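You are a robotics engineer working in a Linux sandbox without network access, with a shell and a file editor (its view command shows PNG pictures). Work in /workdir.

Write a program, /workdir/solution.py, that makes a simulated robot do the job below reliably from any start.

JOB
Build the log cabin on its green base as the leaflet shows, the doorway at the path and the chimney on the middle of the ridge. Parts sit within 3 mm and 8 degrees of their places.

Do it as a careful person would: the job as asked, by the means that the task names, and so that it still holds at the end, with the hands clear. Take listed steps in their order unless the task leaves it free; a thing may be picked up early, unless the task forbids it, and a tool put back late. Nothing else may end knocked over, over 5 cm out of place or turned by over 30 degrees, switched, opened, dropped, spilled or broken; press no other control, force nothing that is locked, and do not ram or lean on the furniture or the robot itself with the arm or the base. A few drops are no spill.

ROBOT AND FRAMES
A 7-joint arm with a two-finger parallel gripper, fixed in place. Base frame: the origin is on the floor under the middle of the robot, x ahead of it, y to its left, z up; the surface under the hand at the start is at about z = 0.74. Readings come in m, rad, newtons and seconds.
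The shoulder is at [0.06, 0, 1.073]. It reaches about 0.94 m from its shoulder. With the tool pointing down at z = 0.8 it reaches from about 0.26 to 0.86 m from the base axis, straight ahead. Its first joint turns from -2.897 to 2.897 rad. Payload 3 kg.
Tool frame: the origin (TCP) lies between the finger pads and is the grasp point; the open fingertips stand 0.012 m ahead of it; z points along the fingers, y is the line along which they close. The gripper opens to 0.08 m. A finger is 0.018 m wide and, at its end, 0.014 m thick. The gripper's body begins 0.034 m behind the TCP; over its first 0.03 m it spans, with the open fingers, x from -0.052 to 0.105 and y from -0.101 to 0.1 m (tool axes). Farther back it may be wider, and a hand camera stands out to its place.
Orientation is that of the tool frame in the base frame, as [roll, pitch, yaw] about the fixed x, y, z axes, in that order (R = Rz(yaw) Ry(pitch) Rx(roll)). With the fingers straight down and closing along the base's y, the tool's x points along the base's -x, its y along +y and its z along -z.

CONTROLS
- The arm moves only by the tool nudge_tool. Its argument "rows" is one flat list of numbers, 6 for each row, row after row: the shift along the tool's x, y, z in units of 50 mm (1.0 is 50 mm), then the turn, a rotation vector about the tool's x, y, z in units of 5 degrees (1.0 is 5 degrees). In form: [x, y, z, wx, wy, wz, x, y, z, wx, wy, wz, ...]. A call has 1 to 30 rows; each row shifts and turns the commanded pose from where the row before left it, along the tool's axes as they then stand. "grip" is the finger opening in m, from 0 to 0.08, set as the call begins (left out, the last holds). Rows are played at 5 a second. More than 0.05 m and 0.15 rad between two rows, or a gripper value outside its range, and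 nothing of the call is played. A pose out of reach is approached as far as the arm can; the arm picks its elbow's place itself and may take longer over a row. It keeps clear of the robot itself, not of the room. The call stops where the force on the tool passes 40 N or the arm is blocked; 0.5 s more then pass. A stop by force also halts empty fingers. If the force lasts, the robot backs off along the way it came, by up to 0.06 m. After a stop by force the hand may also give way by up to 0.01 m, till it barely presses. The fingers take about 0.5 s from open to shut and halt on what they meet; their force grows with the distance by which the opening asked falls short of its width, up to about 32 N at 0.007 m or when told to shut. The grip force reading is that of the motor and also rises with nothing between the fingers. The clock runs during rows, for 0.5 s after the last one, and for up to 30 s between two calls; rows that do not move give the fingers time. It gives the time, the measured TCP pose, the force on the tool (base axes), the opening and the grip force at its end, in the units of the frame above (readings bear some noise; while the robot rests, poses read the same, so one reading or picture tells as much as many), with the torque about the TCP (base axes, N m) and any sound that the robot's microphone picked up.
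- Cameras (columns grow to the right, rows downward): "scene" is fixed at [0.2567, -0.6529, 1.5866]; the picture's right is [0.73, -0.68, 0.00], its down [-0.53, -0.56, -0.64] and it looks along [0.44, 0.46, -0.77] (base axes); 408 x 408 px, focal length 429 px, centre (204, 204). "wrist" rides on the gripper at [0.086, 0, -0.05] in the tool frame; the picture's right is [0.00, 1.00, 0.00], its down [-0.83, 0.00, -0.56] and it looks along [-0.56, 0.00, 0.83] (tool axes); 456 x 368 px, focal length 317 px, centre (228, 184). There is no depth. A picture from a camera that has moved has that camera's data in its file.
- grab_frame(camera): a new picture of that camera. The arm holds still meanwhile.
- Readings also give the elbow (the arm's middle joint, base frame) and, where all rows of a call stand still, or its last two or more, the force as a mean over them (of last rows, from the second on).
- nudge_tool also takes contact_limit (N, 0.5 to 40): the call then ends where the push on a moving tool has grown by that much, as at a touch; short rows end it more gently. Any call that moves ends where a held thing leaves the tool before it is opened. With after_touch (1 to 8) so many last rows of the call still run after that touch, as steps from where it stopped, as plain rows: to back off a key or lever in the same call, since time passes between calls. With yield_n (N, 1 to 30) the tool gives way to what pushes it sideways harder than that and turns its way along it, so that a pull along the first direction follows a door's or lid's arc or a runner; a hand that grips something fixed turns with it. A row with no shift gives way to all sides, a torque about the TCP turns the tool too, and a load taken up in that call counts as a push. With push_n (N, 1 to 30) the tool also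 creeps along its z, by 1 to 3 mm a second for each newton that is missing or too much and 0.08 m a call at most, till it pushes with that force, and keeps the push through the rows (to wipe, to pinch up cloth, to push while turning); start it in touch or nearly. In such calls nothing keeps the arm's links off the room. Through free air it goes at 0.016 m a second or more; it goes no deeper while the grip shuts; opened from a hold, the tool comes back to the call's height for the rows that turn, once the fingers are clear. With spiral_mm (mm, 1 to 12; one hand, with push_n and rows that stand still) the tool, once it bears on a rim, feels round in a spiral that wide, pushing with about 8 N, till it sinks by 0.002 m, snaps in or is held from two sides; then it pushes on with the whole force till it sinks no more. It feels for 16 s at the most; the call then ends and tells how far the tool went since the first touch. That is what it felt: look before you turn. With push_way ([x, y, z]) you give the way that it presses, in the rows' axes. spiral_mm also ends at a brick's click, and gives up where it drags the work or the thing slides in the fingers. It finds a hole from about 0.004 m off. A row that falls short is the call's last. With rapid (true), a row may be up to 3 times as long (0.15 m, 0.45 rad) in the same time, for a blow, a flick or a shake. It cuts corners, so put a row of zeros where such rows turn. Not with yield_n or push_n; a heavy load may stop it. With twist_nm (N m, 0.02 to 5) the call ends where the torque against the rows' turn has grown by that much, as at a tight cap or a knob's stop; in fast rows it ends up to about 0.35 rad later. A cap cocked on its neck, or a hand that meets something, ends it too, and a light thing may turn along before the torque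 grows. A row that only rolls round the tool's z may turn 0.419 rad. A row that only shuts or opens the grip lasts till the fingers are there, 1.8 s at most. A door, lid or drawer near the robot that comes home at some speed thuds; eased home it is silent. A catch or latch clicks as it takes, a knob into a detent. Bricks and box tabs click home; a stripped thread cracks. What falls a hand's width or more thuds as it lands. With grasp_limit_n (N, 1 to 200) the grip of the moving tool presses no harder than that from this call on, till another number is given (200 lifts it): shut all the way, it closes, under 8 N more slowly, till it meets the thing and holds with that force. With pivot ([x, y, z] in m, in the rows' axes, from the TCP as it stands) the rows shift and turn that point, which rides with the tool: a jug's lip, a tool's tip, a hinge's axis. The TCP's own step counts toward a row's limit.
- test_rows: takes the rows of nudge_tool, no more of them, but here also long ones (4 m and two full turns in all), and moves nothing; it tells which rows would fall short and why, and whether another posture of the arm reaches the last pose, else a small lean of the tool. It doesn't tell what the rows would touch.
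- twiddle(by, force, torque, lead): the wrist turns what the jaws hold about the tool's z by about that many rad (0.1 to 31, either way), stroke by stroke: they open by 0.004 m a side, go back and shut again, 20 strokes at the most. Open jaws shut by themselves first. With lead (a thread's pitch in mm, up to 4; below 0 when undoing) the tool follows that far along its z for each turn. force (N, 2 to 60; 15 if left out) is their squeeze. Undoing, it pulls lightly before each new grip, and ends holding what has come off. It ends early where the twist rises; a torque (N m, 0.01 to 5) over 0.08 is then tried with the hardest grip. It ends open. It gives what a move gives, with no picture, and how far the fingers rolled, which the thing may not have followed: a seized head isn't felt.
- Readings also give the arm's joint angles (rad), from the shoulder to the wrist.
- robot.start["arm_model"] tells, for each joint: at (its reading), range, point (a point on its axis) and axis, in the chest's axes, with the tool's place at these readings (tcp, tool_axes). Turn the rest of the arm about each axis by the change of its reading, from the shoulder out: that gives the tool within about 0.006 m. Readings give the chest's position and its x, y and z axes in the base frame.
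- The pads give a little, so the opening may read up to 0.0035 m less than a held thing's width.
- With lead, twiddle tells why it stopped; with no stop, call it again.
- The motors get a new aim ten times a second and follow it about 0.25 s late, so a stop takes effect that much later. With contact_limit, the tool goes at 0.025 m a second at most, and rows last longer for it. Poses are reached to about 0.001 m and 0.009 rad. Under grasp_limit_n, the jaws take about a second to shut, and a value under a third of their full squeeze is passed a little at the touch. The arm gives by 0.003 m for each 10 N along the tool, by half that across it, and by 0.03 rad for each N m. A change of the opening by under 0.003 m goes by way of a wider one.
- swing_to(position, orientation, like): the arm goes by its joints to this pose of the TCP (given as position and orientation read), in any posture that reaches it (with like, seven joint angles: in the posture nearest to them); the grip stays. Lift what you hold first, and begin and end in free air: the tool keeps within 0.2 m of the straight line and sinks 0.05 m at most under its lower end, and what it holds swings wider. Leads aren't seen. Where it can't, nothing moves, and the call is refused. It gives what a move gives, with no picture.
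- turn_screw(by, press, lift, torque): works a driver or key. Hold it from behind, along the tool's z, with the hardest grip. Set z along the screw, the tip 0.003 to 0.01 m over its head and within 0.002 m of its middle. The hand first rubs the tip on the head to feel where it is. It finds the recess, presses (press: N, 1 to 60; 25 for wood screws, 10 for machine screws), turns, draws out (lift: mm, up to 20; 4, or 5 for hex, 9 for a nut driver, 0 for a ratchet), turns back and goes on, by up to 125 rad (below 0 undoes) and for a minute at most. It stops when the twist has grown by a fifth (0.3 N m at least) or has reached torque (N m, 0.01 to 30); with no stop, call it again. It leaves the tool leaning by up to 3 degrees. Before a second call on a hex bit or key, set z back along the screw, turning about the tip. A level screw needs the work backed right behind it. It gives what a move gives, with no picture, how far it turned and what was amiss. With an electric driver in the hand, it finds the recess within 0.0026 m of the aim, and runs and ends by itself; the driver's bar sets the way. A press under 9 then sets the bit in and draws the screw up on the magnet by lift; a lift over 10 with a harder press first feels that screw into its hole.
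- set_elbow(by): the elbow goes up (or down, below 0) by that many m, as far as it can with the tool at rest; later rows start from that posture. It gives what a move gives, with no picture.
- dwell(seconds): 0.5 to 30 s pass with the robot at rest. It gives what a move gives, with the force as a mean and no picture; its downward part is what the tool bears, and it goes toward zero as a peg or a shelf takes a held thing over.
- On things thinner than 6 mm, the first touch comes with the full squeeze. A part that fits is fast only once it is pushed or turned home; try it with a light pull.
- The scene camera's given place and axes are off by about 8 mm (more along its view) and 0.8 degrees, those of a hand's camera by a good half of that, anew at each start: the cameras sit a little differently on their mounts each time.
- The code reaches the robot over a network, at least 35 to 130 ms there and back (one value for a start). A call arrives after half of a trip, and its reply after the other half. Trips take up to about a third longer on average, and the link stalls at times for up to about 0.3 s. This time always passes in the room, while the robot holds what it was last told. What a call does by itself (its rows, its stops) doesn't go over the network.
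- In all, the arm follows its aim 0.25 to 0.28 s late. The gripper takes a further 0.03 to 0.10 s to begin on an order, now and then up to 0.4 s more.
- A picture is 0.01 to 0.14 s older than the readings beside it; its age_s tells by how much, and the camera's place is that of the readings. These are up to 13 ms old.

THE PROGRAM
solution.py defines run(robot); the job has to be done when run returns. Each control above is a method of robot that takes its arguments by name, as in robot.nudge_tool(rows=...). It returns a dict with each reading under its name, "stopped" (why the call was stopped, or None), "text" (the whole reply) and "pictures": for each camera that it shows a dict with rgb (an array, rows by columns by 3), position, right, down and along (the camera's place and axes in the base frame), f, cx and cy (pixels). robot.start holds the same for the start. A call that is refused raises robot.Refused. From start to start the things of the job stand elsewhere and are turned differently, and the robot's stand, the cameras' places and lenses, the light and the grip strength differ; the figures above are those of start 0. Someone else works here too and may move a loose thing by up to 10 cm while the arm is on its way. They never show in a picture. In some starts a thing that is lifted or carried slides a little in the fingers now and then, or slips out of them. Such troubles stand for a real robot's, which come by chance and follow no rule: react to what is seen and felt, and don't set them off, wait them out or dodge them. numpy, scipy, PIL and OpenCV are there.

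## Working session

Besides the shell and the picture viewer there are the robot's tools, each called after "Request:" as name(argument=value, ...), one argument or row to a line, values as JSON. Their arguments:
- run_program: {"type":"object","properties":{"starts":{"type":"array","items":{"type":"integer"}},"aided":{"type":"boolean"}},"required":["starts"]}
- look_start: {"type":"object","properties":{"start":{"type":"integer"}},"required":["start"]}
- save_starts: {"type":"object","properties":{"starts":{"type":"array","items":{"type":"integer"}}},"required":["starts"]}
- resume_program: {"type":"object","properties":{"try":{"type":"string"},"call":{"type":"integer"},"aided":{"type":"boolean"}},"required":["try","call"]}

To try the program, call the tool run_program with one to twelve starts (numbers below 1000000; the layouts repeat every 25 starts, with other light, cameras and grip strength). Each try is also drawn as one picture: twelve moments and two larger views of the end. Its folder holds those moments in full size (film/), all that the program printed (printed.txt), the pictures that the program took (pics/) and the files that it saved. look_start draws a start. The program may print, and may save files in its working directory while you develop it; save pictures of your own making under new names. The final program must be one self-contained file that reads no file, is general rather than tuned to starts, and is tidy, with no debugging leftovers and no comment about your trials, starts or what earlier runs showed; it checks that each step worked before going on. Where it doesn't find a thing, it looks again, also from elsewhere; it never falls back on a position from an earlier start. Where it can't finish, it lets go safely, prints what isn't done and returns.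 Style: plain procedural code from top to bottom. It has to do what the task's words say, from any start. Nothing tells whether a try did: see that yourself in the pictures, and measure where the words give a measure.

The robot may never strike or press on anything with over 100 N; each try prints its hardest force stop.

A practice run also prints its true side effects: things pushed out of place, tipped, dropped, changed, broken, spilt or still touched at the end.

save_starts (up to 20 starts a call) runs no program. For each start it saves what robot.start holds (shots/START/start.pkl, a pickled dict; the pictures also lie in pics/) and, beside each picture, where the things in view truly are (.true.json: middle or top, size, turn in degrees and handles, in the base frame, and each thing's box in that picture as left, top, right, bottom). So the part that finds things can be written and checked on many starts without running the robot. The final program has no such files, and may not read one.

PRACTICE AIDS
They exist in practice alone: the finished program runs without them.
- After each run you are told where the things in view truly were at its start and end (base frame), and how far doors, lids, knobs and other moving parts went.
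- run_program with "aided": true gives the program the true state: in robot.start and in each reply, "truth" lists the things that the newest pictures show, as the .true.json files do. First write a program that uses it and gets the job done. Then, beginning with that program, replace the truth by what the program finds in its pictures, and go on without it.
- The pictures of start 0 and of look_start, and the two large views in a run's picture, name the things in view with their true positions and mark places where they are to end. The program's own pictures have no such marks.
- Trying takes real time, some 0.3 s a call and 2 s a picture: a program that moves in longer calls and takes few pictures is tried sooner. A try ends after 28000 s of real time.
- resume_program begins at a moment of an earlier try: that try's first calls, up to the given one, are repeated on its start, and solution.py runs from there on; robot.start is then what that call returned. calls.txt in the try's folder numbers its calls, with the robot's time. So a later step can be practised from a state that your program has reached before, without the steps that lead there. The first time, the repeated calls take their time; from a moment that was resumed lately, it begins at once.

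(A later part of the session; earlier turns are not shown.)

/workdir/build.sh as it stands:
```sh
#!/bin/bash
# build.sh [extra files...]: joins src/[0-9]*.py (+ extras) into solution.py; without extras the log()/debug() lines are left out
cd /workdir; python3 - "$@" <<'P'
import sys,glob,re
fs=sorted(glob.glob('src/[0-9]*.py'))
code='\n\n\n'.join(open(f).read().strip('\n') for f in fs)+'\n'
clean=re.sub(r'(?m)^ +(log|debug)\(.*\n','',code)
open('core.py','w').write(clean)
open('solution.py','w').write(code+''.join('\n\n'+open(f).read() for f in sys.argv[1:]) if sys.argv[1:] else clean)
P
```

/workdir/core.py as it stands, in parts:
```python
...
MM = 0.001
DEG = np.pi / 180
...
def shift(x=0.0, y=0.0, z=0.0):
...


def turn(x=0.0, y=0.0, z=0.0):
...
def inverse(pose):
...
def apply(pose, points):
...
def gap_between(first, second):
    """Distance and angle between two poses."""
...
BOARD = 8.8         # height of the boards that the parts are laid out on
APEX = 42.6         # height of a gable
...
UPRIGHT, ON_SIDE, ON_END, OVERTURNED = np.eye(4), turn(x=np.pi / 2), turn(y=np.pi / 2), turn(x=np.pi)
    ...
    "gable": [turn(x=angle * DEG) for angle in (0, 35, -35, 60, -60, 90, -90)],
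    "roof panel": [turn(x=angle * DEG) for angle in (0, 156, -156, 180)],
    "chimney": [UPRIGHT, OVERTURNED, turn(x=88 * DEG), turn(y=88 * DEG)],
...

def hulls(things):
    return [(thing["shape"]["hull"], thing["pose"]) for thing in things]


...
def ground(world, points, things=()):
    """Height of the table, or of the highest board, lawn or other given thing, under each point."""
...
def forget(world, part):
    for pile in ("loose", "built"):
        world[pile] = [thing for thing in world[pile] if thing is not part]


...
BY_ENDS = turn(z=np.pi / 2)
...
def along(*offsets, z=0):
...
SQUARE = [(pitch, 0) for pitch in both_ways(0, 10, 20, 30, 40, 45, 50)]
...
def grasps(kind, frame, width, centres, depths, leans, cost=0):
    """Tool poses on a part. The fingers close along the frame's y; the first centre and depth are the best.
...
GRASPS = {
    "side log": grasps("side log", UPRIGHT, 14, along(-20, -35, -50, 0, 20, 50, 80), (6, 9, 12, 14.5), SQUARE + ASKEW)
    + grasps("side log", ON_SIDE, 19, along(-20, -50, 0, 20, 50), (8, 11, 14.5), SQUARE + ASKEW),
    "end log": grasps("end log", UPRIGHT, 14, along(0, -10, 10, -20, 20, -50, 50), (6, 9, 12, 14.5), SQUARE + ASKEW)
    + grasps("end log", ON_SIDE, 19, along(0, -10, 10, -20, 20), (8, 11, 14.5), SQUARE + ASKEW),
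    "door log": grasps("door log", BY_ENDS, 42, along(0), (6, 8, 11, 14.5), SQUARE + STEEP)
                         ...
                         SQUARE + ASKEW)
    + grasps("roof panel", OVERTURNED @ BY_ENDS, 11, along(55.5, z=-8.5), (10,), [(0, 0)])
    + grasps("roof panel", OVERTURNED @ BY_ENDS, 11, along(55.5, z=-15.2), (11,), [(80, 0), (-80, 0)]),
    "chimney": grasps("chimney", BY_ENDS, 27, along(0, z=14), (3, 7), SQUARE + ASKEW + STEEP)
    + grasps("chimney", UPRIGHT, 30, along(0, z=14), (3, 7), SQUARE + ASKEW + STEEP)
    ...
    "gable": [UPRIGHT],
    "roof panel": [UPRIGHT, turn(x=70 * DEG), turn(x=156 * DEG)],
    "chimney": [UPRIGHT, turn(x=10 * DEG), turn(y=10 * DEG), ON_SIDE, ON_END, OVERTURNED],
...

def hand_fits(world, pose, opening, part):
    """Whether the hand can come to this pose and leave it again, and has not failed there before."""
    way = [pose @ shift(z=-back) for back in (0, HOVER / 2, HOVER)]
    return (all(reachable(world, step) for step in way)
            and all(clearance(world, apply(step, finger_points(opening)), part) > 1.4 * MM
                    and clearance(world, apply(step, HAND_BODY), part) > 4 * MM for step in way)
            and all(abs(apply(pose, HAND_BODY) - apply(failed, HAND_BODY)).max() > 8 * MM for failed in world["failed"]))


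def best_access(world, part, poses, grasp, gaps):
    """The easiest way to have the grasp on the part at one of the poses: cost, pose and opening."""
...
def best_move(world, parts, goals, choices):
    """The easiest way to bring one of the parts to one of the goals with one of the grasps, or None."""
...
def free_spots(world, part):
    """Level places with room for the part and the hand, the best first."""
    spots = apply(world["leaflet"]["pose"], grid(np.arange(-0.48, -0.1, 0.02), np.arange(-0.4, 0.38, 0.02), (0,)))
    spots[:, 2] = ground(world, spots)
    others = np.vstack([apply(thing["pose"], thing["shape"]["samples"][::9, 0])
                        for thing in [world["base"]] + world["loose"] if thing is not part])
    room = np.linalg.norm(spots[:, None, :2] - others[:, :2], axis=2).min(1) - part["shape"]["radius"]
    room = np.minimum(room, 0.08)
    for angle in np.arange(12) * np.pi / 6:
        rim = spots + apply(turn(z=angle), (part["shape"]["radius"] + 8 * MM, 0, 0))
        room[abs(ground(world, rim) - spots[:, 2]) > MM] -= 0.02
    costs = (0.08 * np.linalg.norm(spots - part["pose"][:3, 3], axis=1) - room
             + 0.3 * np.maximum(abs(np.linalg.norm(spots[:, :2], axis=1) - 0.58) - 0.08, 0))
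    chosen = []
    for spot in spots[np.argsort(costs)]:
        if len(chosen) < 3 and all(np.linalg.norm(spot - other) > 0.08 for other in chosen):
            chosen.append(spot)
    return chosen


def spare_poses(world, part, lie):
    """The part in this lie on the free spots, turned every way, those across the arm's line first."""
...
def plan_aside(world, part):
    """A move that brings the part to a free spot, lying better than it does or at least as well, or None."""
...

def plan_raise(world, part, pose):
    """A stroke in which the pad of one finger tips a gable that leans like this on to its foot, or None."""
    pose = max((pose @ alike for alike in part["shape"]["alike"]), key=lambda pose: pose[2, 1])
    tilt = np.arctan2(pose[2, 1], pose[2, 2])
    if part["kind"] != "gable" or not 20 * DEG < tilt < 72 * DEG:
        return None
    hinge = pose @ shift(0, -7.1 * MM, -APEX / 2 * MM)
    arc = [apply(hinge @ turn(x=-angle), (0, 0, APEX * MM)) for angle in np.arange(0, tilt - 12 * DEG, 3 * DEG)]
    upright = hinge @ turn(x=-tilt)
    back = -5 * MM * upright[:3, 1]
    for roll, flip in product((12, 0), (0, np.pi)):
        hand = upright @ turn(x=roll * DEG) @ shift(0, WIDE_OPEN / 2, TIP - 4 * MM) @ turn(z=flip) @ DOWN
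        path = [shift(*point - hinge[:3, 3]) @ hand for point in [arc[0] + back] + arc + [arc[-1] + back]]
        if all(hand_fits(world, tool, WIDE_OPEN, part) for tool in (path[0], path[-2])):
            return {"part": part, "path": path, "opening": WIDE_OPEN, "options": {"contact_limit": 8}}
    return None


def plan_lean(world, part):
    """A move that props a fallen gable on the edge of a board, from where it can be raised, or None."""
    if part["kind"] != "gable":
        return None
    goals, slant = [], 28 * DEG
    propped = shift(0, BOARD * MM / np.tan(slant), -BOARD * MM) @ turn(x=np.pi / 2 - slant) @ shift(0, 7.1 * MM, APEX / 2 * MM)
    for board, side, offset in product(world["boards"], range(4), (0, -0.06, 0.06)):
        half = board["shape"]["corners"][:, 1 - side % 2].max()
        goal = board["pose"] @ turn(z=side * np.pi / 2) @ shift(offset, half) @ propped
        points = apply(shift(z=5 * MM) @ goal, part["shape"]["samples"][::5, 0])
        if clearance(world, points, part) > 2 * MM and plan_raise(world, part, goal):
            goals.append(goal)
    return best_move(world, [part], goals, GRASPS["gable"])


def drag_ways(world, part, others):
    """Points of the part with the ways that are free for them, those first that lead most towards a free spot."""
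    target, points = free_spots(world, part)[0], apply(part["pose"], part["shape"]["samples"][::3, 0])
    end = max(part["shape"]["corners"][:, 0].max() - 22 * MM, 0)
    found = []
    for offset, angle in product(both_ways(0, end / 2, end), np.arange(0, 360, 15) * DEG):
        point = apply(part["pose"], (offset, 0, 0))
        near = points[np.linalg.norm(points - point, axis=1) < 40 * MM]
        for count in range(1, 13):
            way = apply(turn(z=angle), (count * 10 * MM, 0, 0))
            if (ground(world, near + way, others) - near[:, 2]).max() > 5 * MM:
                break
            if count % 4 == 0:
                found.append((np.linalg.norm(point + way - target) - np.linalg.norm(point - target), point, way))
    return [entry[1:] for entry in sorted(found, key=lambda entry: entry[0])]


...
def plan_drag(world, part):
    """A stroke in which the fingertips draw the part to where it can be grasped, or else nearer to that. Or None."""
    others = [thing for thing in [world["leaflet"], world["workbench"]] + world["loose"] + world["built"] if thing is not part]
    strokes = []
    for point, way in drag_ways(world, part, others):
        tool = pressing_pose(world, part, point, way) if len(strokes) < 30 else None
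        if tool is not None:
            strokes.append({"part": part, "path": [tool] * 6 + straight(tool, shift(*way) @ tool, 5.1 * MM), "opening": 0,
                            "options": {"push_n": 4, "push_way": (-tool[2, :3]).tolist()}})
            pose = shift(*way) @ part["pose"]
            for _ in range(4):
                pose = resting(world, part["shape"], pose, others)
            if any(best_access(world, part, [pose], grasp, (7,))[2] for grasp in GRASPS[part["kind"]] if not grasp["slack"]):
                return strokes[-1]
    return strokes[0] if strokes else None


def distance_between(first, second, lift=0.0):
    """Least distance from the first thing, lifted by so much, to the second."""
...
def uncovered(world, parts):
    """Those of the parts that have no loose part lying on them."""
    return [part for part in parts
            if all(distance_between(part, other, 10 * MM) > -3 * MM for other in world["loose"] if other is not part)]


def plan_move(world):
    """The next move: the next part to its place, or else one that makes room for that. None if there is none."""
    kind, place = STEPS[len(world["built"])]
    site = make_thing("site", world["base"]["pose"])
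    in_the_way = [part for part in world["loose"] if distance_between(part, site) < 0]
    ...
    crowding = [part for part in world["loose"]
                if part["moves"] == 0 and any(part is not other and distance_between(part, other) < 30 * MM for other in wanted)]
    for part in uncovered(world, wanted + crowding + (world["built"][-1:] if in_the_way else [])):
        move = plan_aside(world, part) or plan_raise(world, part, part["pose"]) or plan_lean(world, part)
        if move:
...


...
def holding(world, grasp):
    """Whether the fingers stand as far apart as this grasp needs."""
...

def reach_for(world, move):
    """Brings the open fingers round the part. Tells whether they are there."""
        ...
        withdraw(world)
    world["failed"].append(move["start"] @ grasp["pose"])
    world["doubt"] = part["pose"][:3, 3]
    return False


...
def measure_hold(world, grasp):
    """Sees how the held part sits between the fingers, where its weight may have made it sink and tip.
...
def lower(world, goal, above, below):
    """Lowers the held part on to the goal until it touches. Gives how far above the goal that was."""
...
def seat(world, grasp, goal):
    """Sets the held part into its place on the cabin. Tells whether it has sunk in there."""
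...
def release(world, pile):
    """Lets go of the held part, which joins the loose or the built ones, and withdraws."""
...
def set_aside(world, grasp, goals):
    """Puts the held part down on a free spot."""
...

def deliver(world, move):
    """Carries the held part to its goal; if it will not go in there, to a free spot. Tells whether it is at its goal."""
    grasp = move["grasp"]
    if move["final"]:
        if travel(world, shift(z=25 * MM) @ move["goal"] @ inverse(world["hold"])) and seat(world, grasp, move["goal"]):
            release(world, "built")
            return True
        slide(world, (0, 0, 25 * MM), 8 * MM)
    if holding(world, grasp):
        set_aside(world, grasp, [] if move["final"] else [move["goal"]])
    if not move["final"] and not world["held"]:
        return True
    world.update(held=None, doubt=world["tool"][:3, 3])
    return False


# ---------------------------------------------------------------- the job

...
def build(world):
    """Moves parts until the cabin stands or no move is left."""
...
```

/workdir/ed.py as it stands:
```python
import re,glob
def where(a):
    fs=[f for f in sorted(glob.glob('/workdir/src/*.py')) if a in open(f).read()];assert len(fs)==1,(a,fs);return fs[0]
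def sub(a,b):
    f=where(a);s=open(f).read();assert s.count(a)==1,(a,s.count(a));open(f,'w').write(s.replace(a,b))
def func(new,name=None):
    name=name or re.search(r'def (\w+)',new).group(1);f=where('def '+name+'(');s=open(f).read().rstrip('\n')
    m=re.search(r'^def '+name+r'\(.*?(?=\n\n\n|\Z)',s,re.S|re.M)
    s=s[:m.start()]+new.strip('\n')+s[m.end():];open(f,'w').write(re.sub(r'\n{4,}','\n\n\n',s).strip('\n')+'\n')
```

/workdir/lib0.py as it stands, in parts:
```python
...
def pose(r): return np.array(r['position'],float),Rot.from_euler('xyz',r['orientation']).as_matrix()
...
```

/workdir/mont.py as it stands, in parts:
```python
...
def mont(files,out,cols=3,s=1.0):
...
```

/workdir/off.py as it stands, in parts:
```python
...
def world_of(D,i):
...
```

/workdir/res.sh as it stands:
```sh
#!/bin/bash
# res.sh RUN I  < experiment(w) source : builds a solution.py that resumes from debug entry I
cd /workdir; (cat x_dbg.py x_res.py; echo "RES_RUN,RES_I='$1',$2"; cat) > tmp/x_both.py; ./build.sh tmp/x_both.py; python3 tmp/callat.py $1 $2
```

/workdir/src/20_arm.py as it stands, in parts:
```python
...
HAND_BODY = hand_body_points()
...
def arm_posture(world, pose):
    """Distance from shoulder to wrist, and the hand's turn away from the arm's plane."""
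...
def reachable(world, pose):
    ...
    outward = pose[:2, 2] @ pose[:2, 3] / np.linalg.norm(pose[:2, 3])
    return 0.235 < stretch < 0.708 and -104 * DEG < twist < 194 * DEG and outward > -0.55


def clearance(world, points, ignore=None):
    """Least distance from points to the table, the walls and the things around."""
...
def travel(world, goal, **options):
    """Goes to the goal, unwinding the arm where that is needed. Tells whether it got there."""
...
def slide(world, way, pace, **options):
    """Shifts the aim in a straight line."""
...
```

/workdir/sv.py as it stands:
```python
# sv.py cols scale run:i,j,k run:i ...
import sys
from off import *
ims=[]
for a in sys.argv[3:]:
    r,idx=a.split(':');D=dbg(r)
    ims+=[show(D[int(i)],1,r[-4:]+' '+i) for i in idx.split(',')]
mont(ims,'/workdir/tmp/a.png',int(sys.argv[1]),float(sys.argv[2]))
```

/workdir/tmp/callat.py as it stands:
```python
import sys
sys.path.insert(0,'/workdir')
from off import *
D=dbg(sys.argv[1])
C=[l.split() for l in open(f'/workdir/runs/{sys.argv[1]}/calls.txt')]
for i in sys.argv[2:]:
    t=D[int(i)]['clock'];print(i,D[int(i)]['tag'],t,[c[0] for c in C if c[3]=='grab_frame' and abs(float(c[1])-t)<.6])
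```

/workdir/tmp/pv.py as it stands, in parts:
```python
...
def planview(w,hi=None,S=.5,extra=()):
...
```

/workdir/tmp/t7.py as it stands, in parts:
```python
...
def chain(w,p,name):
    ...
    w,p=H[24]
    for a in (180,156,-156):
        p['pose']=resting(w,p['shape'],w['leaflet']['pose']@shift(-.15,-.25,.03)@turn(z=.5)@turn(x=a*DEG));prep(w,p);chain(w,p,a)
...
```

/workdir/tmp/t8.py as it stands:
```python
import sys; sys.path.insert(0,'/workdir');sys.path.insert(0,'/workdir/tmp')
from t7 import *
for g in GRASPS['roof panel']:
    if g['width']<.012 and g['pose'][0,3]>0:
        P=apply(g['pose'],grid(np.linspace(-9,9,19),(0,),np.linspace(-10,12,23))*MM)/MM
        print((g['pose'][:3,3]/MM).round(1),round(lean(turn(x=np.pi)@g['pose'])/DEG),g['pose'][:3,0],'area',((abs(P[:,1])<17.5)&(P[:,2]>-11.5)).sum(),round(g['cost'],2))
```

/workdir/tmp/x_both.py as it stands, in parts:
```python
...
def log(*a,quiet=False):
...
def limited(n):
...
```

```bash
cd /workdir && python3 - <<'E'
from ed import *
sub("and outward > -0.55","and -0.55 < outward < 0.3 + stretch")
sub("turn(x=70 * DEG), turn(x=156 * DEG)]","turn(x=70 * DEG)]")
sub("for angle in (0, 156, -156, 180)]","for angle in (0, 145, -145, 180)]")
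sub("[(80, 0), (-80, 0)]),","[(80, 0), (-80, 0)])\n    + grasps(\"roof panel\", OVERTURNED @ BY_ENDS, 11, along(55.5, z=-15.6), (10,), [(90, 0), (-90, 0)], cost=-1),")
sub('''def hand_fits(''','''# Parts that cannot be righted from lying flat are first propped like this on the edge of a board (y points off it).
PROPPED = {
    "gable": shift(0, 16.5 * MM, -BOARD * MM) @ turn(x=62 * DEG) @ shift(0, 7.1 * MM, APEX / 2 * MM),
    "roof panel": shift(0, 18 * MM, -BOARD * MM) @ turn(x=136 * DEG) @ shift(0, 32.3 * MM, 1.5 * MM),
}


def hand_fits(''')
sub("}\n\n\n# Parts that cannot","}\n\n# Parts that cannot")
func('''
def plan_prop(world, part):
    """A move that props a fallen part on the edge of a board, from where it can be righted, or None."""
    for offset, board, side in product((0, -0.06, 0.06), world["boards"], range(4)) if part["kind"] in PROPPED else ():
        half = board["shape"]["corners"][:, 1 - side % 2].max()
        goal = board["pose"] @ turn(z=side * np.pi / 2) @ shift(offset, half) @ PROPPED[part["kind"]]
        if clearance(world, apply(shift(z=5 * MM) @ goal, part["shape"]["samples"][::5, 0]), part) > 2 * MM:
            move = best_move(world, [part], [goal], GRASPS[part["kind"]])
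            if move and plan_righting(world, dict(part, pose=goal)):
                return move
    return None
''','plan_lean')
sub('''def plan_prop(''','''def plan_righting(world, part):
    return plan_aside(world, part) or plan_raise(world, part)


def plan_prop(''')
sub("def plan_raise(world, part, pose):","def plan_raise(world, part):")
sub("tips a gable that leans like this on","tips a leaning gable on")
sub('''pose = max((pose @ alike for alike in part["shape"]["alike"]), key=lambda pose: pose[2, 1])''','''pose = max((part["pose"] @ alike for alike in part["shape"]["alike"]), key=lambda pose: pose[2, 1])''')
sub('''plan_aside(world, part) or plan_raise(world, part, part["pose"]) or plan_lean(world, part)''','''plan_righting(world, part) or plan_prop(world, part)''')
func('''
def deliver(world, move):
    """Carries the held part to its goal; if it will not go in there, to a free spot. Tells whether it is at its goal."""
    grasp = move["grasp"]
    if move["final"]:
        if travel(world, shift(z=25 * MM) @ move["goal"] @ inverse(world["hold"])) and seat(world, grasp, move["goal"]):
            release(world, "built")
            return True
        slide(world, (0, 0, 25 * MM), 8 * MM)
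    if holding(world, grasp):
        log("   aside", world["reading"]["gripper_width"])
        set_aside(world, grasp, [] if move["final"] else [move["goal"]])
    log("   DROPPED", world["reading"]["clock"], world["tool"][:3, 3] / MM, world["reading"]["gripper_width"], quiet=not world["held"])
    arrived = not move["final"] and not world["held"]
    world.update(held=None, doubt=world["tool"][:3, 3])
    return arrived
''')
E
./res.sh 021_start34 104 <<'E'
def experiment(w):
    w['doubt']=np.array([.686,-.29,.76]);limited(6);build(w)
E
sed -i 's/for a in (180,156,-156)/for a in (180,)/; s/if q\[.kind.\]!=.gable.:/if q["kind"]!="gable" and q["pose"][2,2]>-.3:/' tmp/t7.py; python3 tmp/t8.py; python3 tmp/t7.py 2>&1 | cut -c1-200
```

```text
104 check 797.9 ['555']
[ 55.5  -0.  -18.5] 0 [-0.  1. -0.] area 95 0.0
[ 55.5 -10.8 -17.1] 80 [-0.    0.17 -0.98] area 80 5.33
[ 55.5  10.8 -17.1] 80 [-0.    0.17  0.98] area 80 5.33
[ 55.5 -10.  -15.6] 90 [-0. -0. -1.] area 100 5.0
[ 55.5  10.  -15.6] 90 [-0.  0.  1.] area 100 5.0
{'side log': 1231, 'end log': 1356, 'door log': 719, 'gable': 559, 'roof panel': 248, 'chimney': 228}
2 gable drag [-21. -77.   0.] 20 0.044 3.9
2 gable drag [-20.  35.   0.] 0 -0.045 2.7
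2 gable grasp [  0. -12.   1.] [ 0.    0.99 -0.14] 8 20 [ 0.   -0.88  0.47] False 1.2
2 gable raise [-27.  -0.  21.] 12 0.0 0.3
2 gable grasp [0. 0. 7.] [ 0.  0. -1.] 0 0 [ 0. -0.  1.] True 0.0
5 chimney drag [-39. -10.   0.] 0 0.0 0.5
5 chimney grasp [  0.   4. -13.] [-0.   -0.82  0.57] 37 35 [0. 1. 0.] False 0.3
5 chimney grasp [-0. -2. 16.] [ 0.    0.64 -0.77] 48 40 [0. 0. 1.] False 0.0
5 chimney grasp [ 0.  0. 17.] [ 0.  0. -1.] 0 0 [ 0. -0.  1.] True 0.0
16 side log drag [-120.    0.    0.] 45 0.067 1.6
16 side log grasp [ 59. -11.   0.] [-0.64  0.77 -0.  ] 40 50 [ 1.  0. -0.] False 1.3
16 side log grasp [-58.   0.   9.] [ 0.64  0.   -0.77] 50 40 [0. 0. 1.] False 0.1
16 side log grasp [-20.   0.   6.] [ 0.  0. -1.] 0 0 [-0. -0.  1.] True 0.0
24 roof panel drag [-85. -85.  -0.] 45 0.076 2.4
24 roof panel grasp [-28.   0.  12.] [ 0.  0. -1.] 5 30 [0.   0.51 0.86] True 0.0
180 roof panel grasp [ 56.  -0. -19.] [0. 0. 1.] 0 44 [ 0.    0.69 -0.72] False 0.1
180 roof panel grasp [ 56.  11. -17.] [ 0.   -0.98  0.17] 36 30 [0.   0.94 0.34] False 0.0
180 roof panel grasp [-28.   0.  12.] [ 0.  0. -1.] 0 30 [0.   0.51 0.86] True 0.0
```

```bash
cd /workdir && python3 - <<'E'
from ed import *
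sub("[(80, 0), (-80, 0)])\n    + grasps(\"roof panel\", OVERTURNED @ BY_ENDS, 11, along(55.5, z=-15.6), (10,), [(90, 0), (-90, 0)], cost=-1),","[(80, 0), (-80, 0)]),")
E
./res.sh 021_start34 104 <<'E'
def experiment(w):
    w['doubt']=np.array([.686,-.29,.76]);limited(7);build(w)
E
```

```text
104 check 797.9 ['555']
```

Request:
resume_program(
  try="021_start34",
  call=555,
)

```text
start 34: the program ran to its end; ended at 1231 s after 223 calls; force stops 0; side effects: none; picture: runs/027_start34/film.png
truly, at the start (base frame, m): cabin base middle [0.665, -0.099, 0.757], turned -88.0 degrees; side wall log middle [0.548, 0.2, 0.759], turned -85.0 degrees; side wall log middle [0.593, 0.204, 0.759], turned -85.0 degrees; side wall log middle [0.638, 0.208, 0.759], turned -85.0 degrees; side wall log middle [0.682, 0.212, 0.759], turned -85.0 degrees; side wall log middle [0.727, 0.216, 0.759], turned -85.0 degrees; side wall log middle [0.772, 0.22, 0.759], turned -85.0 degrees; door log middle [0.462, 0.08, 0.75], turned -90.0 degrees; end wall log middle [0.475, -0.257, 0.75], turned -76.0 degrees; door log middle [0.614, 0.045, 0.759], turned 147.0 degrees; end wall log middle [0.607, -0.292, 0.759], turned -91.0 degrees; door log middle [0.704, 0.069, 0.759], turned -85.0 degrees; end wall log middle [0.652, -0.293, 0.759], turned -91.0 degrees; door log middle [0.766, 0.075, 0.759], turned -85.0 degrees; end wall log middle [0.697, -0.293, 0.759], turned -91.0 degrees; cabin gable middle [0.562, -0.475, 0.77], turned -94.0 degrees
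truly, at the end (base frame, m): cabin base middle [0.665, -0.099, 0.757], turned -88.0 degrees; side wall log middle [0.682, -0.138, 0.783], turned -178.0 degrees; side wall log middle [0.682, -0.139, 0.803], turned -178.0 degrees; side wall log middle [0.679, -0.059, 0.783], turned -178.0 degrees; side wall log middle [0.682, -0.14, 0.822], turned -178.0 degrees; side wall log middle [0.679, -0.06, 0.822], turned -178.0 degrees; side wall log middle [0.679, -0.059, 0.803], turned -178.0 degrees; door log middle [0.608, -0.061, 0.793], turned -88.0 degrees; end wall log middle [0.751, -0.096, 0.774], turned 92.0 degrees; door log middle [0.611, -0.141, 0.793], turned 92.0 degrees; end wall log middle [0.609, -0.102, 0.812], turned -88.0 degrees; door log middle [0.611, -0.141, 0.774], turned -88.0 degrees; end wall log middle [0.751, -0.097, 0.812], turned -88.0 degrees; door log middle [0.608, -0.061, 0.774], turned -88.0 degrees; end wall log middle [0.751, -0.096, 0.793], turned -88.0 degrees; cabin gable middle [0.752, -0.098, 0.844], turned -88.0 degrees
```

```bash
cd /workdir && ./lg.sh 027_start34 all | cut -c1-400 | head -30
```

```text
   0 search ?1 seen roof panel [722.1 -302.7 762.7] 0.69
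16r t807 (722,-302)*: c2=72 c3=73 aside h4=77 h5=78 S-0.2 ?6 ?7
16r t847 (722,-302)*: c8=71 c9=70 aside h10=76 h11=76 S0.4 ?12 ?13
16r t887 (722,-301)*: c14=71 c15=72 aside h16=0(3/0) DROPPED 905.3 [666.2 -302.4 805.3] 0.0 k17=81 ?18 ?19 seen roof panel [718.5 -300.3 762.2] 0.69
16r t920 (718,-300)*: c20=71 c21=73 aside h22=84 DROPPED 944.0 [669. -60.4 909.9] 0.0 k23=84 ?24 ?25 miss roof panel [716. 22.5 772.2] 0.24 miss roof panel [713.7 25.2 770.8] 0.25 miss roof panel [695. 33.7 770.8] 0.23 ?26 miss roof panel [702.2 27.4 771.9] 0.17 ?27 miss roof panel [692.5 8.4 815.2] 0.3 gone chimney [418.7 -252.7 761.8] 0.74 miss roof panel [690.3 11.1 819.7] 0.32 miss roof panel 
16r t1042 (688,14) up-0.5,-0.4*: c28=56 c29=11 c30=56 width 0.0 [-0.1, 0.3, -0.4] [-0.3 -0.08] [-0.3 -0.08] ?31 ?32 gone roof panel [687.2 12.8 820.1] 0.3 miss roof panel [706. 13.3 772.8] 0.3 miss roof panel [775.8 16.8 768.1] 0.11 ?33 miss roof panel [692.5 8.5 815.4] 0.39 miss roof panel [672.2 40.6 797.8] 0.23 miss roof panel [657.3 66.1 765.3] 0.14 ?34 seen roof panel [691.1 7.2 808.9] 0.68
16r t1094 (691,7) up-0.5,-0.3*: c35=73 c36=75 aside h37=79 h38=83 S-3.7 ?39 ?40 gone roof panel [692.9 6.6 812.] 0.32 miss roof panel [712.9 4.8 773.2] 0.27 miss roof panel [696.8 -6.4 773.6] 0.4 miss roof panel [646.9 66.1 765.8] 0.23 ?41 miss roof panel [696.9 -6.6 773.8] 0.33 miss roof panel [670.7 30.2 797.9] 0.24 miss roof panel [698.6 10.4 772.7] 0.2 miss roof panel [646.7 66.3 766.2] 0.16 ?
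16r t1220 (689,4) up-0.5,0.1*: c43=74(5/2)
```

```bash
cd /workdir && grep -E "^16|seat|width" runs/027_start34/log.txt | cut -c1-200; python3 sv.py 3 .8 027_start34:4,5,16,22,27,38
```

```text
16 roof panel t 807.0 from [722.1 -302.7 762.7] [0.01 0. -1.] grasp [55.5 -0. -18.5] [0. 0. 1.] 31 [0. 0.69 -0.72] False
~   width 0.0091 [-0.2, -0.8, 0.5] [-0.15 -0.2] [-0.15 -0.2]
   seat [-0.01 0.28 -0.25 -0.04 -0.22 -0.05] [0.0, 0.6, 0.0] 0.0094 es on the row's line, as far along as the tool got
16 roof panel t 847.0 from [722.3 -302.4 761.5] [-0. 0. -1.] grasp [55.5 -0. -18.5] [0. 0. 1.] 31 [0. 0.69 -0.72] False
~   width 0.0092 [0.0, 0.0, 1.8] [0.02 0.6] [-0.08 0.3]
   seat [0.4 1.2 0.4 0.1 0.1 -0.2] [1.2, -0.1, 0.7] 0.0092 es on the row's line, as far along as the tool got
16 roof panel t 887.1 from [722. -301. 760.8] [0. -0. -1.] grasp [55.5 -0. -18.5] [0. 0. 1.] 31 [0. 0.69 -0.72] False
~   width 0.0091 [-0.7, -0.1, -0.7] [-0.95 0.09] [-0.95 0.19]
16 roof panel t 920.6 from [718.5 -300.3 762.2] [0. 0. -1.] grasp [55.5 -0. -18.5] [0. 0. 1.] 31 [0. 0.69 -0.72] False
~   width 0.0094 [0.0, -0.4, 0.1] [0.15 -0.41] [0.15 -0.41]
16 roof panel t 1042.6 from [688.1 14. 821.3] [-0.49 -0.43 -0.76] grasp [55.5 -0. -18.5] [0. 0. 1.] 31 [0. 0.69 -0.72] False
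   width 0.0 [-0.1, 0.3, -0.4] [-0.3 -0.08] [-0.3 -0.08]
16 roof panel t 1094.6 from [691.1 7.2 808.9] [-0.49 -0.26 -0.84] grasp [55.5 -0. -18.5] [0. 0. 1.] 31 [0. 0.69 -0.72] False
~   width 0.0095 [-0.6, -0.7, -1.5] [-0.38 0.03] [-0.57 0.33]
   seat [2.6 0.1 -3.7 0.2 0.2 -0.1] [-0.3, 0.2, 0.1] 0.0095 es on the row's line, as far along as the tool got
16 roof panel t 1220.1 from [689.5 4. 812.3] [-0.49 0.06 -0.87] grasp [55.5 -0. -18.5] [0. 0. 1.] 31 [0. 0.69 -0.72] False
```

View /workdir/tmp/a.png

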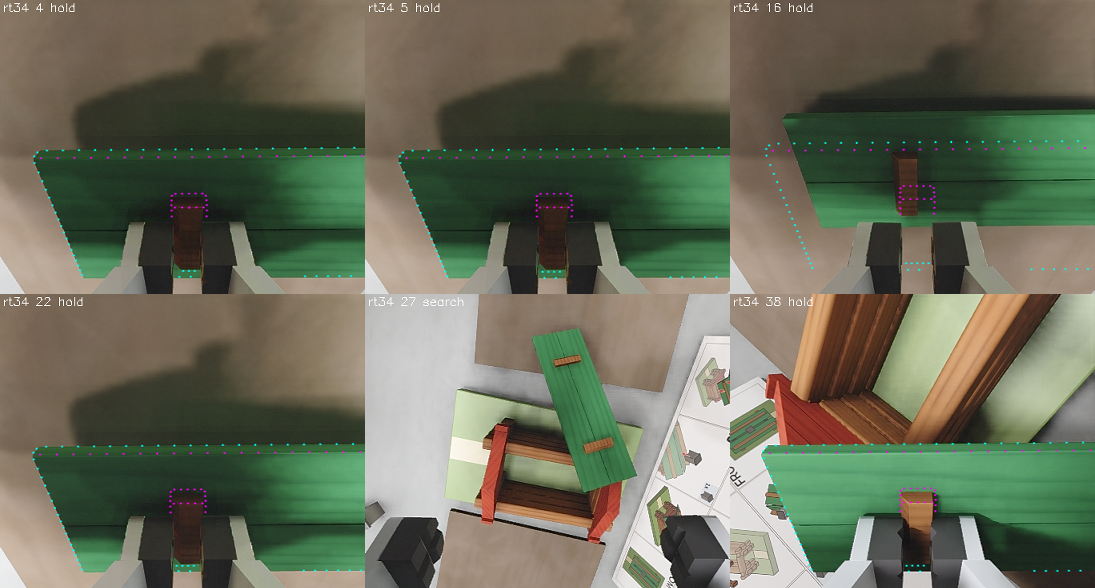

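```bash
cd /workdir && python3 - <<'E'
from ed import *
func('''
def plan_prop(world, part):
    """A move that props a fallen part on the nearest edge of a board from where it can be righted, or None."""
    if part["kind"] not in PROPPED:
        return None
    goals = [board["pose"] @ turn(z=side * np.pi / 2) @ shift(offset, board["shape"]["corners"][:, 1 - side % 2].max())
             @ PROPPED[part["kind"]] for board, side, offset in product(world["boards"], range(4), (0, -0.05, 0.05))]
    for goal in sorted(goals, key=lambda goal: gap_between(goal, part["pose"])[0]):
        if clearance(world, apply(shift(z=5 * MM) @ goal, part["shape"]["samples"][::5, 0]), part) > 2 * MM:
            move = best_move(world, [part], [goal], GRASPS[part["kind"]])
            if move and plan_righting(dict(world, loose=others(world["loose"], part)), dict(part, pose=goal)):
                return move
    return None
''')
sub('''def hulls(things):''','''def others(things, ignore):
    return [thing for thing in things if thing is not ignore]


def hulls(things):''')
sub('''        world[pile] = [thing for thing in world[pile] if thing is not part]''','''        world[pile] = others(world[pile], part)''')
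sub('''    others = np.vstack([apply(thing["pose"], thing["shape"]["samples"][::9, 0])
                        for thing in [world["base"]] + world["loose"] if thing is not part])
    room = np.linalg.norm(spots[:, None, :2] - others[:, :2], axis=2)''','''    taken = np.vstack([apply(thing["pose"], thing["shape"]["samples"][::9, 0])
                       for thing in [world["base"]] + others(world["loose"], part)])
    room = np.linalg.norm(spots[:, None, :2] - taken[:, :2], axis=2)''')
sub("def drag_ways(world, part, others):","def drag_ways(world, part, around):")
sub("ground(world, near + way, others)","ground(world, near + way, around)")
sub('''    others = [thing for thing in [world["leaflet"], world["workbench"]] + world["loose"] + world["built"] if thing is not part]''','''    around = others([world["leaflet"], world["workbench"]] + world["loose"] + world["built"], part)''')
sub("drag_ways(world, part, others):\n        tool","drag_ways(world, part, around):\n        tool")
sub('''pose, others)''','''pose, around)''')
sub('''for other in world["loose"] if other is not part)]''','''for other in others(world["loose"], part))]''')
sub('''any(part is not other and distance_between(part, other) < 30 * MM for other in wanted)''','''any(distance_between(part, other) < 30 * MM for other in others(wanted, part))''')
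func('''
def set_aside(world, move):
    """Puts the held part down beside the cabin, making up for the way it sits in the fingers where there is room for that."""
    part, grasp = move["part"], move["grasp"]
    measure_hold(world, grasp)
    goals = spare_poses(world, part, UPRIGHT) if move["final"] else [move["goal"]]
    goal = best_access(world, part, goals, dict(grasp, pose=inverse(world["hold"]) @ shift(z=-3 * MM)), (0,))[1]
    if goal is None:
        goal = move["start" if move["final"] else "goal"] @ grasp["pose"] @ world["hold"]
        points = apply(goal, part["shape"]["samples"][:, 0])
        goal = shift(z=max(0, *ground(world, points) - points[:, 2])) @ goal
    if holding(world, grasp):
        travel(world, shift(z=25 * MM) @ goal @ inverse(world["hold"]))
    if holding(world, grasp):
        measure_hold(world, grasp)
        lower(world, goal, 8 * MM, 15 * MM)
        release(world, "loose")
''')
sub('''    if holding(world, grasp):
        log("   aside", world["reading"]["gripper_width"])
        set_aside(world, grasp, [] if move["final"] else [move["goal"]])
''','''    if holding(world, grasp):
        log("   aside", world["reading"]["gripper_width"])
        set_aside(world, move)
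''')
E
./res.sh 021_start34 104 <<'E'
def experiment(w):
    w['doubt']=np.array([.686,-.29,.76]);limited(7);build(w)
E
python3 tmp/t7.py 2>&1 | grep -E "^(2|180) "| cut -c1-200
```

```text
104 check 797.9 ['555']
2 gable drag [-21. -77.   0.] 20 0.044 3.9
2 gable drag [-20.  35.   0.] 0 -0.045 2.1
2 gable grasp [  0. -12.   1.] [ 0.    0.99 -0.14] 8 20 [ 0.   -0.88  0.47] False 1.0
2 gable raise [-27.  -0.  21.] 12 0.0 0.2
2 gable grasp [0. 0. 7.] [ 0.  0. -1.] 0 0 [ 0. -0.  1.] True 0.0
180 roof panel grasp [ 56.  -0. -19.] [0. 0. 1.] 0 44 [ 0.    0.69 -0.72] False 0.3
180 roof panel grasp [ 56.  11. -17.] [ 0.   -0.98  0.17] 36 30 [0.   0.94 0.34] False 0.0
180 roof panel grasp [-28.   0.  12.] [ 0.  0. -1.] 0 30 [0.   0.51 0.86] True 0.0
```

Request:
resume_program(
  try="021_start34",
  call=555,
)

```text
start 34: the program ran to its end; ended at 1009 s after 94 calls; force stops 0; side effects: none; picture: runs/028_start34/film.png
truly, at the start (base frame, m): cabin base middle [0.665, -0.099, 0.757], turned -88.0 degrees; side wall log middle [0.548, 0.2, 0.759], turned -85.0 degrees; side wall log middle [0.593, 0.204, 0.759], turned -85.0 degrees; side wall log middle [0.638, 0.208, 0.759], turned -85.0 degrees; side wall log middle [0.682, 0.212, 0.759], turned -85.0 degrees; side wall log middle [0.727, 0.216, 0.759], turned -85.0 degrees; side wall log middle [0.772, 0.22, 0.759], turned -85.0 degrees; door log middle [0.462, 0.08, 0.75], turned -90.0 degrees; end wall log middle [0.475, -0.257, 0.75], turned -76.0 degrees; door log middle [0.614, 0.045, 0.759], turned 147.0 degrees; end wall log middle [0.607, -0.292, 0.759], turned -91.0 degrees; door log middle [0.704, 0.069, 0.759], turned -85.0 degrees; end wall log middle [0.652,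 -0.293, 0.759], turned -91.0 degrees; door log middle [0.766, 0.075, 0.759], turned -85.0 degrees; end wall log middle [0.697, -0.293, 0.759], turned -91.0 degrees; cabin gable middle [0.562, -0.475, 0.77], turned -94.0 degrees
truly, at the end (base frame, m): cabin base middle [0.665, -0.099, 0.757], turned -88.0 degrees; side wall log middle [0.682, -0.138, 0.783], turned -178.0 degrees; side wall log middle [0.682, -0.139, 0.803], turned -178.0 degrees; side wall log middle [0.679, -0.059, 0.783], turned -178.0 degrees; side wall log middle [0.682, -0.139, 0.822], turned -178.0 degrees; side wall log middle [0.679, -0.059, 0.822], turned -178.0 degrees; side wall log middle [0.679, -0.059, 0.803], turned -178.0 degrees; door log middle [0.608, -0.061, 0.793], turned -88.0 degrees; end wall log middle [0.751, -0.096, 0.774], turned 92.0 degrees; door log middle [0.611, -0.141, 0.793], turned 92.0 degrees; end wall log middle [0.609, -0.101, 0.812], turned -88.0 degrees; door log middle [0.611, -0.141, 0.774], turned -88.0 degrees; end wall log middle [0.751, -0.097, 0.812], turned -88.0 degrees; door log middle [0.608, -0.061, 0.774], turned -88.0 degrees; end wall log middle [0.751, -0.096, 0.793], turned -88.0 degrees; cabin gable middle [0.751, -0.098, 0.843], turned -88.0 degrees
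```

```bash
cd /workdir && ./lg.sh 028_start34 all | cut -c1-300 | head -30
```

```text
   0 search ?1 seen roof panel [722.9 -302.7 762.3] 0.69
16r t807 (693,-593)*: c2=74(3/2) stroke [1.9 -0.9 -12.3] [1.6, 1.1, 3.9] ?3 ?4 gone roof panel [692.8 -596.4 750.2] 0.12 seen roof panel [666.7 -588. 752.9] 0.85
16r t837 (722,-302)*: c5=69(5/2) ?6 ?7 gone roof panel [718.6 -298.2 761.2] 0.66 seen roof panel [719.9 -297.9 762.5] 0.66
16r t855 (666,-588)*: c8=81 stroke [0.3 0.9 -4.] [0.0, 0.6, 0.2] ?9 ?10 gone roof panel [666.3 -589.1 750.8] 0.04 seen roof panel [576.7 -575. 752.5] 0.82
16r t887 (576,-575)*: c11=94 aside h12=66(3/14) h13=74 S-3.7 ?14 ?15 gone roof panel [411.9 -486.4 748.6] 0.83 seen roof panel [411.9 -486.4 752.8] 0.83
16r t926 (411,-486): c16=93 c17=89 h18=88 S0.6 k19=91 k20=87
17r t968 (719,-297)*: c21=61(4/2) ?22 ?23
17r t983 (716,-293)*: c24=67 stroke [0.85 -0.18 -0.12] [1.6, 0.1, 3.0] ?25 ?26 gone roof panel [715.7 -293.5 761.2] 0.0 seen roof panel [616.5 -353.8 762.2] 0.71
```

```bash
cd /workdir && grep -E "^1[67]|seat|width" runs/028_start34/log.txt | cut -c1-200; cat > tmp/t8.py <<'E'
import sys; sys.path.insert(0,'/workdir');sys.path.insert(0,'/workdir/tmp')
from t7 import *
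D=dbg('028_start34');ims=[]
for i in (2,24):
    world=w=world_of(D,i);part=p=[q for q in w['loose'] if q['pose'][2,2]<-.9 and q['kind']=='roof panel'][0];ex=[]
    for board, side, offset in product(world["boards"], range(4), (0, -0.05, 0.05)):
        goal=board["pose"] @ turn(z=side * np.pi / 2) @ shift(offset, board["shape"]["corners"][:, 1 - side % 2].max()) @ PROPPED[part["kind"]]
        c=clearance(world, apply(shift(z=5 * MM) @ goal, part["shape"]["samples"][::5, 0]), part)
        g=[g for g in GRASPS['roof panel'] if g['width']<.012 and g['cost']==0][0]
        o=[]
        for a in p['shape']['alike']:
            t=goal@a@g['pose'];o.append((reachable(w,t),round(arm_posture(w,t)[1]/DEG),round(clearance(w,apply(t,HAND_BODY),p)/MM)))
        print(i,(goal[:2,3]/MM).round(),side,round(c/MM),o,bool(plan_righting(dict(world, loose=others(world["loose"], part)), dict(part, pose=goal))))
        if offset==0: ex.append(apply(goal,p['shape']['corners']))
    ims.append(planview(w,p,extra=ex))
mont(ims,'/workdir/tmp/a.png',2,.8)
E
python3 tmp/t8.py | sed 's/np.//g' | tail -24
```

```text
16 roof panel t 807.0 from [693.1 -593.9 752.7] [-0. 0.01 1.] stroke [-103.9 60. 0.] [0.44 -0.37 -0.82]
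16 roof panel t 837.0 from [722.9 -302.7 762.3] [0.01 -0. -1.] stroke [-103.9 -60. 0.] [0. 0. -1.]
16 roof panel t 855.1 from [666.7 -588. 752.9] [-0. -0. 1.] stroke [-115.9 31.1 0.] [0.26 -0.23 -0.94]
16 roof panel t 887.0 from [576.7 -575. 752.5] [-0. -0. 1.] grasp [-28. 2.5 18.7] [0. -0.26 -0.97] 19 [0. 0. 1.] False
~   width 0.0128 [-0.4, 0.3, 1.4] [-0.18 0.74] [-0.28 0.23]
   seat [-0.4 -0.6 -3.7 0.3 0.2 -0.2] [0.5, 0.8, 0.2] 0.0121 es on the row's line, as far along as the tool got
16 roof panel t 926.7 from [411.9 -486.4 752.8] [0. -0.03 1.] grasp [-28. 0. 12.] [0. 0. -1.] 33 [-0. -0.51 0.86] True
~   width 0.0123 [-0.5, -0.1, -0.9] [-0.83 -0.01] [-0.75 0.09]
   seat [0.34 0.87 0.6 -0.09 -0.45 -0.21] [-0.1, 0.1, -0.3] 0.0123 es on the row's line, as far along as the tool got
17 roof panel t 968.2 from [719.9 -297.9 762.5] [-0. -0.01 -1.] stroke [-103.9 -60. 0.] [0. 0. -1.]
17 roof panel t 983.8 from [716.5 -293.4 762.9] [-0. 0.03 -1.] stroke [-103.9 -60. 0.] [0. 0. -1.]
24 [650. 305.] 0 5 [(False_, 60, -115), (False_, -125, -106)] True
24 [600. 300.] 0 5 [(True_, 58, -111), (False_, -128, -102)] True
24 [700. 309.] 0 5 [(False_, 61, -119), (False_, -123, -110)] True
24 [535. 159.] 1 5 [(False_, 128, 30), (False_, -24, 3)] False
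24 [539. 110.] 1 5 [(False_, 138, 30), (False_, -4, 3)] False
24 [530. 209.] 1 5 [(True_, 122, 30), (False_, -39, 3)] False
24 [675.  38.] 2 5 [(True_, -68, -4), (True_, 109, -12)] True
24 [725.  43.] 2 5 [(True_, -69, -5), (True_, 108, -12)] True
24 [626.  34.] 2 5 [(True_, -66, -5), (True_, 110, -12)] True
24 [791. 184.] 3 5 [(False_, -4, -27), (False_, 167, 3)] True
24 [786. 233.] 3 5 [(False_, -8, -13), (False_, 164, 3)] True
24 [796. 134.] 3 5 [(False_, -1, -40), (False_, 171, -12)] True
24 [ 544. -388.] 0 5 [(False_, -112, 27), (True_, 73, 3)] True
24 [ 544. -438.] 0 5 [(False_, -110, 30), (True_, 75, 3)] False
24 [ 545. -338.] 0 5 [(False_, -116, 13), (True_, 71, 3)] True
24 [ 671. -552.] 1 5 [(False_, -43, -88), (False_, 132, -89)] True
24 [ 721. -553.] 1 5 [(False_, -45, -89), (False_, 130, -90)] True
24 [ 621. -552.] 1 5 [(False_, -40, -88), (False_, 134, -89)] True
24 [ 802. -391.] 2 5 [(False_, 30, -4), (False_, 204, -12)] True
24 [ 802. -341.] 2 5 [(False_, 27, -5), (False_, 200, -29)] True
24 [ 801. -441.] 2 5 [(False_, 33, -2), (False_, 207, -6)] False
24 [ 675. -226.] 3 5 [(True_, 85, -4), (True_, -96, -12)] True
24 [ 625. -226.] 3 5 [(True_, 85, -3), (True_, -96, -12)] True
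24 [ 725. -227.] 3 5 [(True_, 85, -5), (True_, -95, -12)] True
```

```bash
cd /workdir && python3 - <<'E'
from ed import *
sub("along(55.5, z=-8.5), (10,), [(0, 0)])","along(55.5, z=-8.5), (10, 11.5, 12.5), SQUARE)")
E
./res.sh 021_start34 104 <<'E'
def experiment(w):
    w['doubt']=np.array([.686,-.29,.76]);limited(5);build(w)
E
python3 - <<'E'
import sys; sys.path.insert(0,'/workdir');sys.path.insert(0,'/workdir/tmp')
from t7 import *
print([((g['pose'][:3,3]/MM).round(1),round(g['cost'],2)) for g in GRASPS['roof panel'] if g['width']<.012])
D=dbg('028_start34')
for i in (2,24):
    w=world_of(D,i);p=[q for q in w['loose'] if q['pose'][2,2]<-.9 and q['kind']=='roof panel'][0];chain(w,p,i)
E
```

```text
104 check 797.9 ['555']
[(array([ 55.5,  -0. , -18.5]), np.float64(0.0)), (array([ 55.5,   2. , -19.8]), np.float64(1.04)), (array([ 55.5,  -0. , -20. ]), np.float64(0.38)), (array([ 55.5,  -2. , -19.8]), np.float64(1.04)), (array([ 55.5,   2.2, -20.8]), np.float64(1.29)), (array([ 55.5,  -0. , -21. ]), np.float64(0.62)), (array([ 55.5,  -2.2, -20.8]), np.float64(1.29)), (array([ 55.5, -10.8, -17.1]), np.float64(5.33)), (array([ 55.5,  10.8, -17.1]), np.float64(5.33))]
2 roof panel grasp [ 56.  -0. -20.] [0. 0. 1.] 0 44 [ 0.   -0.69 -0.72] False 2.6
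2 roof panel grasp [ 56. -11. -17.] [-0.    0.98  0.17] 36 30 [ 0.   -0.94  0.34] False 2.3
2 roof panel grasp [-28.   0.  12.] [ 0.  0. -1.] 0 30 [-0.   -0.51  0.86] True 0.0
24 roof panel grasp [ 56.  -0. -20.] [0. 0. 1.] 2 44 [ 0.   -0.69 -0.72] False 0.6
24 roof panel grasp [ 56. -11. -17.] [-0.    0.98  0.17] 36 30 [ 0.   -0.94  0.34] False 0.1
24 roof panel grasp [-28.   0.  12.] [ 0.  0. -1.] 0 30 [-0.    0.51  0.86] True 0.0
```

```bash
cd /workdir && python3 - <<'E'
from ed import *
sub("along(55.5, z=-8.5), (10, 11.5, 12.5), SQUARE)","along(55.5, z=-8.5), (11.2,), [(10, 0), (-10, 0)])")
E
./res.sh 021_start34 104 <<'E'
def experiment(w):
    w['doubt']=np.array([.686,-.29,.76]);limited(5);build(w)
E
```

```text
104 check 797.9 ['555']
```

Request:
resume_program(
  try="021_start34",
  call=555,
)

```text
start 34: the program ran to its end; ended at 992 s after 92 calls; force stops 0; side effects: none; picture: runs/029_start34/film.png
truly, at the start (base frame, m): cabin base middle [0.665, -0.099, 0.757], turned -88.0 degrees; side wall log middle [0.548, 0.2, 0.759], turned -85.0 degrees; side wall log middle [0.593, 0.204, 0.759], turned -85.0 degrees; side wall log middle [0.638, 0.208, 0.759], turned -85.0 degrees; side wall log middle [0.682, 0.212, 0.759], turned -85.0 degrees; side wall log middle [0.727, 0.216, 0.759], turned -85.0 degrees; side wall log middle [0.772, 0.22, 0.759], turned -85.0 degrees; door log middle [0.462, 0.08, 0.75], turned -90.0 degrees; end wall log middle [0.475, -0.257, 0.75], turned -76.0 degrees; door log middle [0.614, 0.045, 0.759], turned 147.0 degrees; end wall log middle [0.607, -0.292, 0.759], turned -91.0 degrees; door log middle [0.704, 0.069, 0.759], turned -85.0 degrees; end wall log middle [0.652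, -0.293, 0.759], turned -91.0 degrees; door log middle [0.766, 0.075, 0.759], turned -85.0 degrees; end wall log middle [0.697, -0.293, 0.759], turned -91.0 degrees; cabin gable middle [0.562, -0.475, 0.77], turned -94.0 degrees
truly, at the end (base frame, m): cabin base middle [0.665, -0.099, 0.757], turned -88.0 degrees; side wall log middle [0.682, -0.138, 0.783], turned -178.0 degrees; side wall log middle [0.682, -0.139, 0.803], turned -178.0 degrees; side wall log middle [0.679, -0.059, 0.783], turned -178.0 degrees; side wall log middle [0.682, -0.138, 0.822], turned -178.0 degrees; side wall log middle [0.679, -0.058, 0.822], turned -178.0 degrees; side wall log middle [0.679, -0.059, 0.803], turned -178.0 degrees; door log middle [0.608, -0.061, 0.793], turned -88.0 degrees; end wall log middle [0.751, -0.096, 0.774], turned 92.0 degrees; door log middle [0.611, -0.141, 0.793], turned 92.0 degrees; end wall log middle [0.609, -0.101, 0.812], turned -88.0 degrees; door log middle [0.611, -0.141, 0.774], turned -88.0 degrees; end wall log middle [0.751, -0.096, 0.812], turned -88.0 degrees; door log middle [0.608, -0.061, 0.774], turned -88.0 degrees; end wall log middle [0.751, -0.096, 0.793], turned -88.0 degrees; cabin gable middle [0.752, -0.096, 0.843], turned -88.0 degrees
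```

```bash
cd /workdir && ./lg.sh 029_start34 all | cut -c1-300 | head -30; grep -E "^1[67]" runs/029_start34/log.txt | cut -c1-200
```

```text
   0 search ?1 seen roof panel [722.9 -302.7 762.3] 0.69
16r t807 (722,-302)*: c2=78 c3=67 c4=77 aside h5=66 h6=65 S0.1 ?7 ?8 gone chimney [418.7 -252.7 761.8] 0.62 chim 0.13 [415.1 -252.3 761.9] 0.85
16r t857 (545,-337) up-0.0,-0.7*: c9=75 c10=72 aside h11=78 h12=75 S0.0 ?13 ?14 gone roof panel [413. -462.5 771.6] 0.01 seen roof panel [397.2 -503.2 752.7] 0.82
16r t898 (397,-503): c15=92 c16=91 h17=88 S0.4 k18=86
17r t929 (693,-593)*: c19=74(2/2) stroke [1.2 -1.1 -12.6] [2.3, -1.2, 4.4] ?20 ?21 gone roof panel [692.4 -596.3 750.4] 0.12 seen roof panel [666.7 -587.3 752.7] 0.86
17r t961 (666,-587)*: c22=82 stroke [-0.4 0.2 -4.3] [1.3, 0.6, 1.9] ?23 ?24 gone roof panel [666.5 -588.7 750.7] 0.04 seen roof panel [578. -575. 753.1] 0.83
16 roof panel t 807.0 from [722.9 -302.7 762.3] [0.01 0. -1.] grasp [55.5 -1.9 -19.5] [-0. 0.17 0.98] 31 [0. -0.69 -0.72] False
16 roof panel t 857.4 from [545.3 -337.7 762.5] [-0. -0.69 -0.72] grasp [55.5 -10.8 -17.1] [-0. 0.98 0.17] 31 [0. -0.94 0.34] False
16 roof panel t 898.1 from [397.2 -503.2 752.7] [-0. 0. 1.] grasp [-28. 0. 12.] [0. 0. -1.] 33 [-0. -0.51 0.86] True
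17 roof panel t 929.6 from [693.1 -593.9 752.7] [-0. 0.01 1.] stroke [-103.9 60. 0.] [0.44 -0.37 -0.82]
17 roof panel t 961.0 from [666.7 -587.3 752.7] [-0. -0. 1.] stroke [-115.9 31.1 0.] [0.26 -0.23 -0.94]
```

```bash
cd /workdir && python3 - <<'E'
from ed import *
sub('''def reach_for(world, move):''','''def note_failure(world, move):
    """Rules out this grasp and calls for a new look; at every second failure the part is sought afresh."""
    world["failed"].append(move["start"] @ move["grasp"]["pose"])
    world["doubt"] = move["start"][:3, 3]
    if len(world["failed"]) % 2 == 0:
        forget(world, move["part"])


def reach_for(world, move):''')
sub('''    world["failed"].append(move["start"] @ grasp["pose"])
    world["doubt"] = part["pose"][:3, 3]
    return False''','''    note_failure(world, move)
    return False''')
sub('''        world["failed"].append(move["start"] @ grasp["pose"])
        world["doubt"] = part["pose"][:3, 3]
''','''        note_failure(world, move)
''')
E
./build.sh x_dbg.py; rm -rf tmp/src_030; cp -r src tmp/src_030; timeout 500 python3 fake.py 7 2>&1 | tail -3
```

```text
The cabin is built.
FAKE: 610 s 303 calls 0.5 0.4 0.7 0.3 0.4 0.7 0.9 0.4 0.6 0.9 1.0 0.6 0.4 1.3 1.4 1.3 0.6 0.1 1.8
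real 53 MB 318
```

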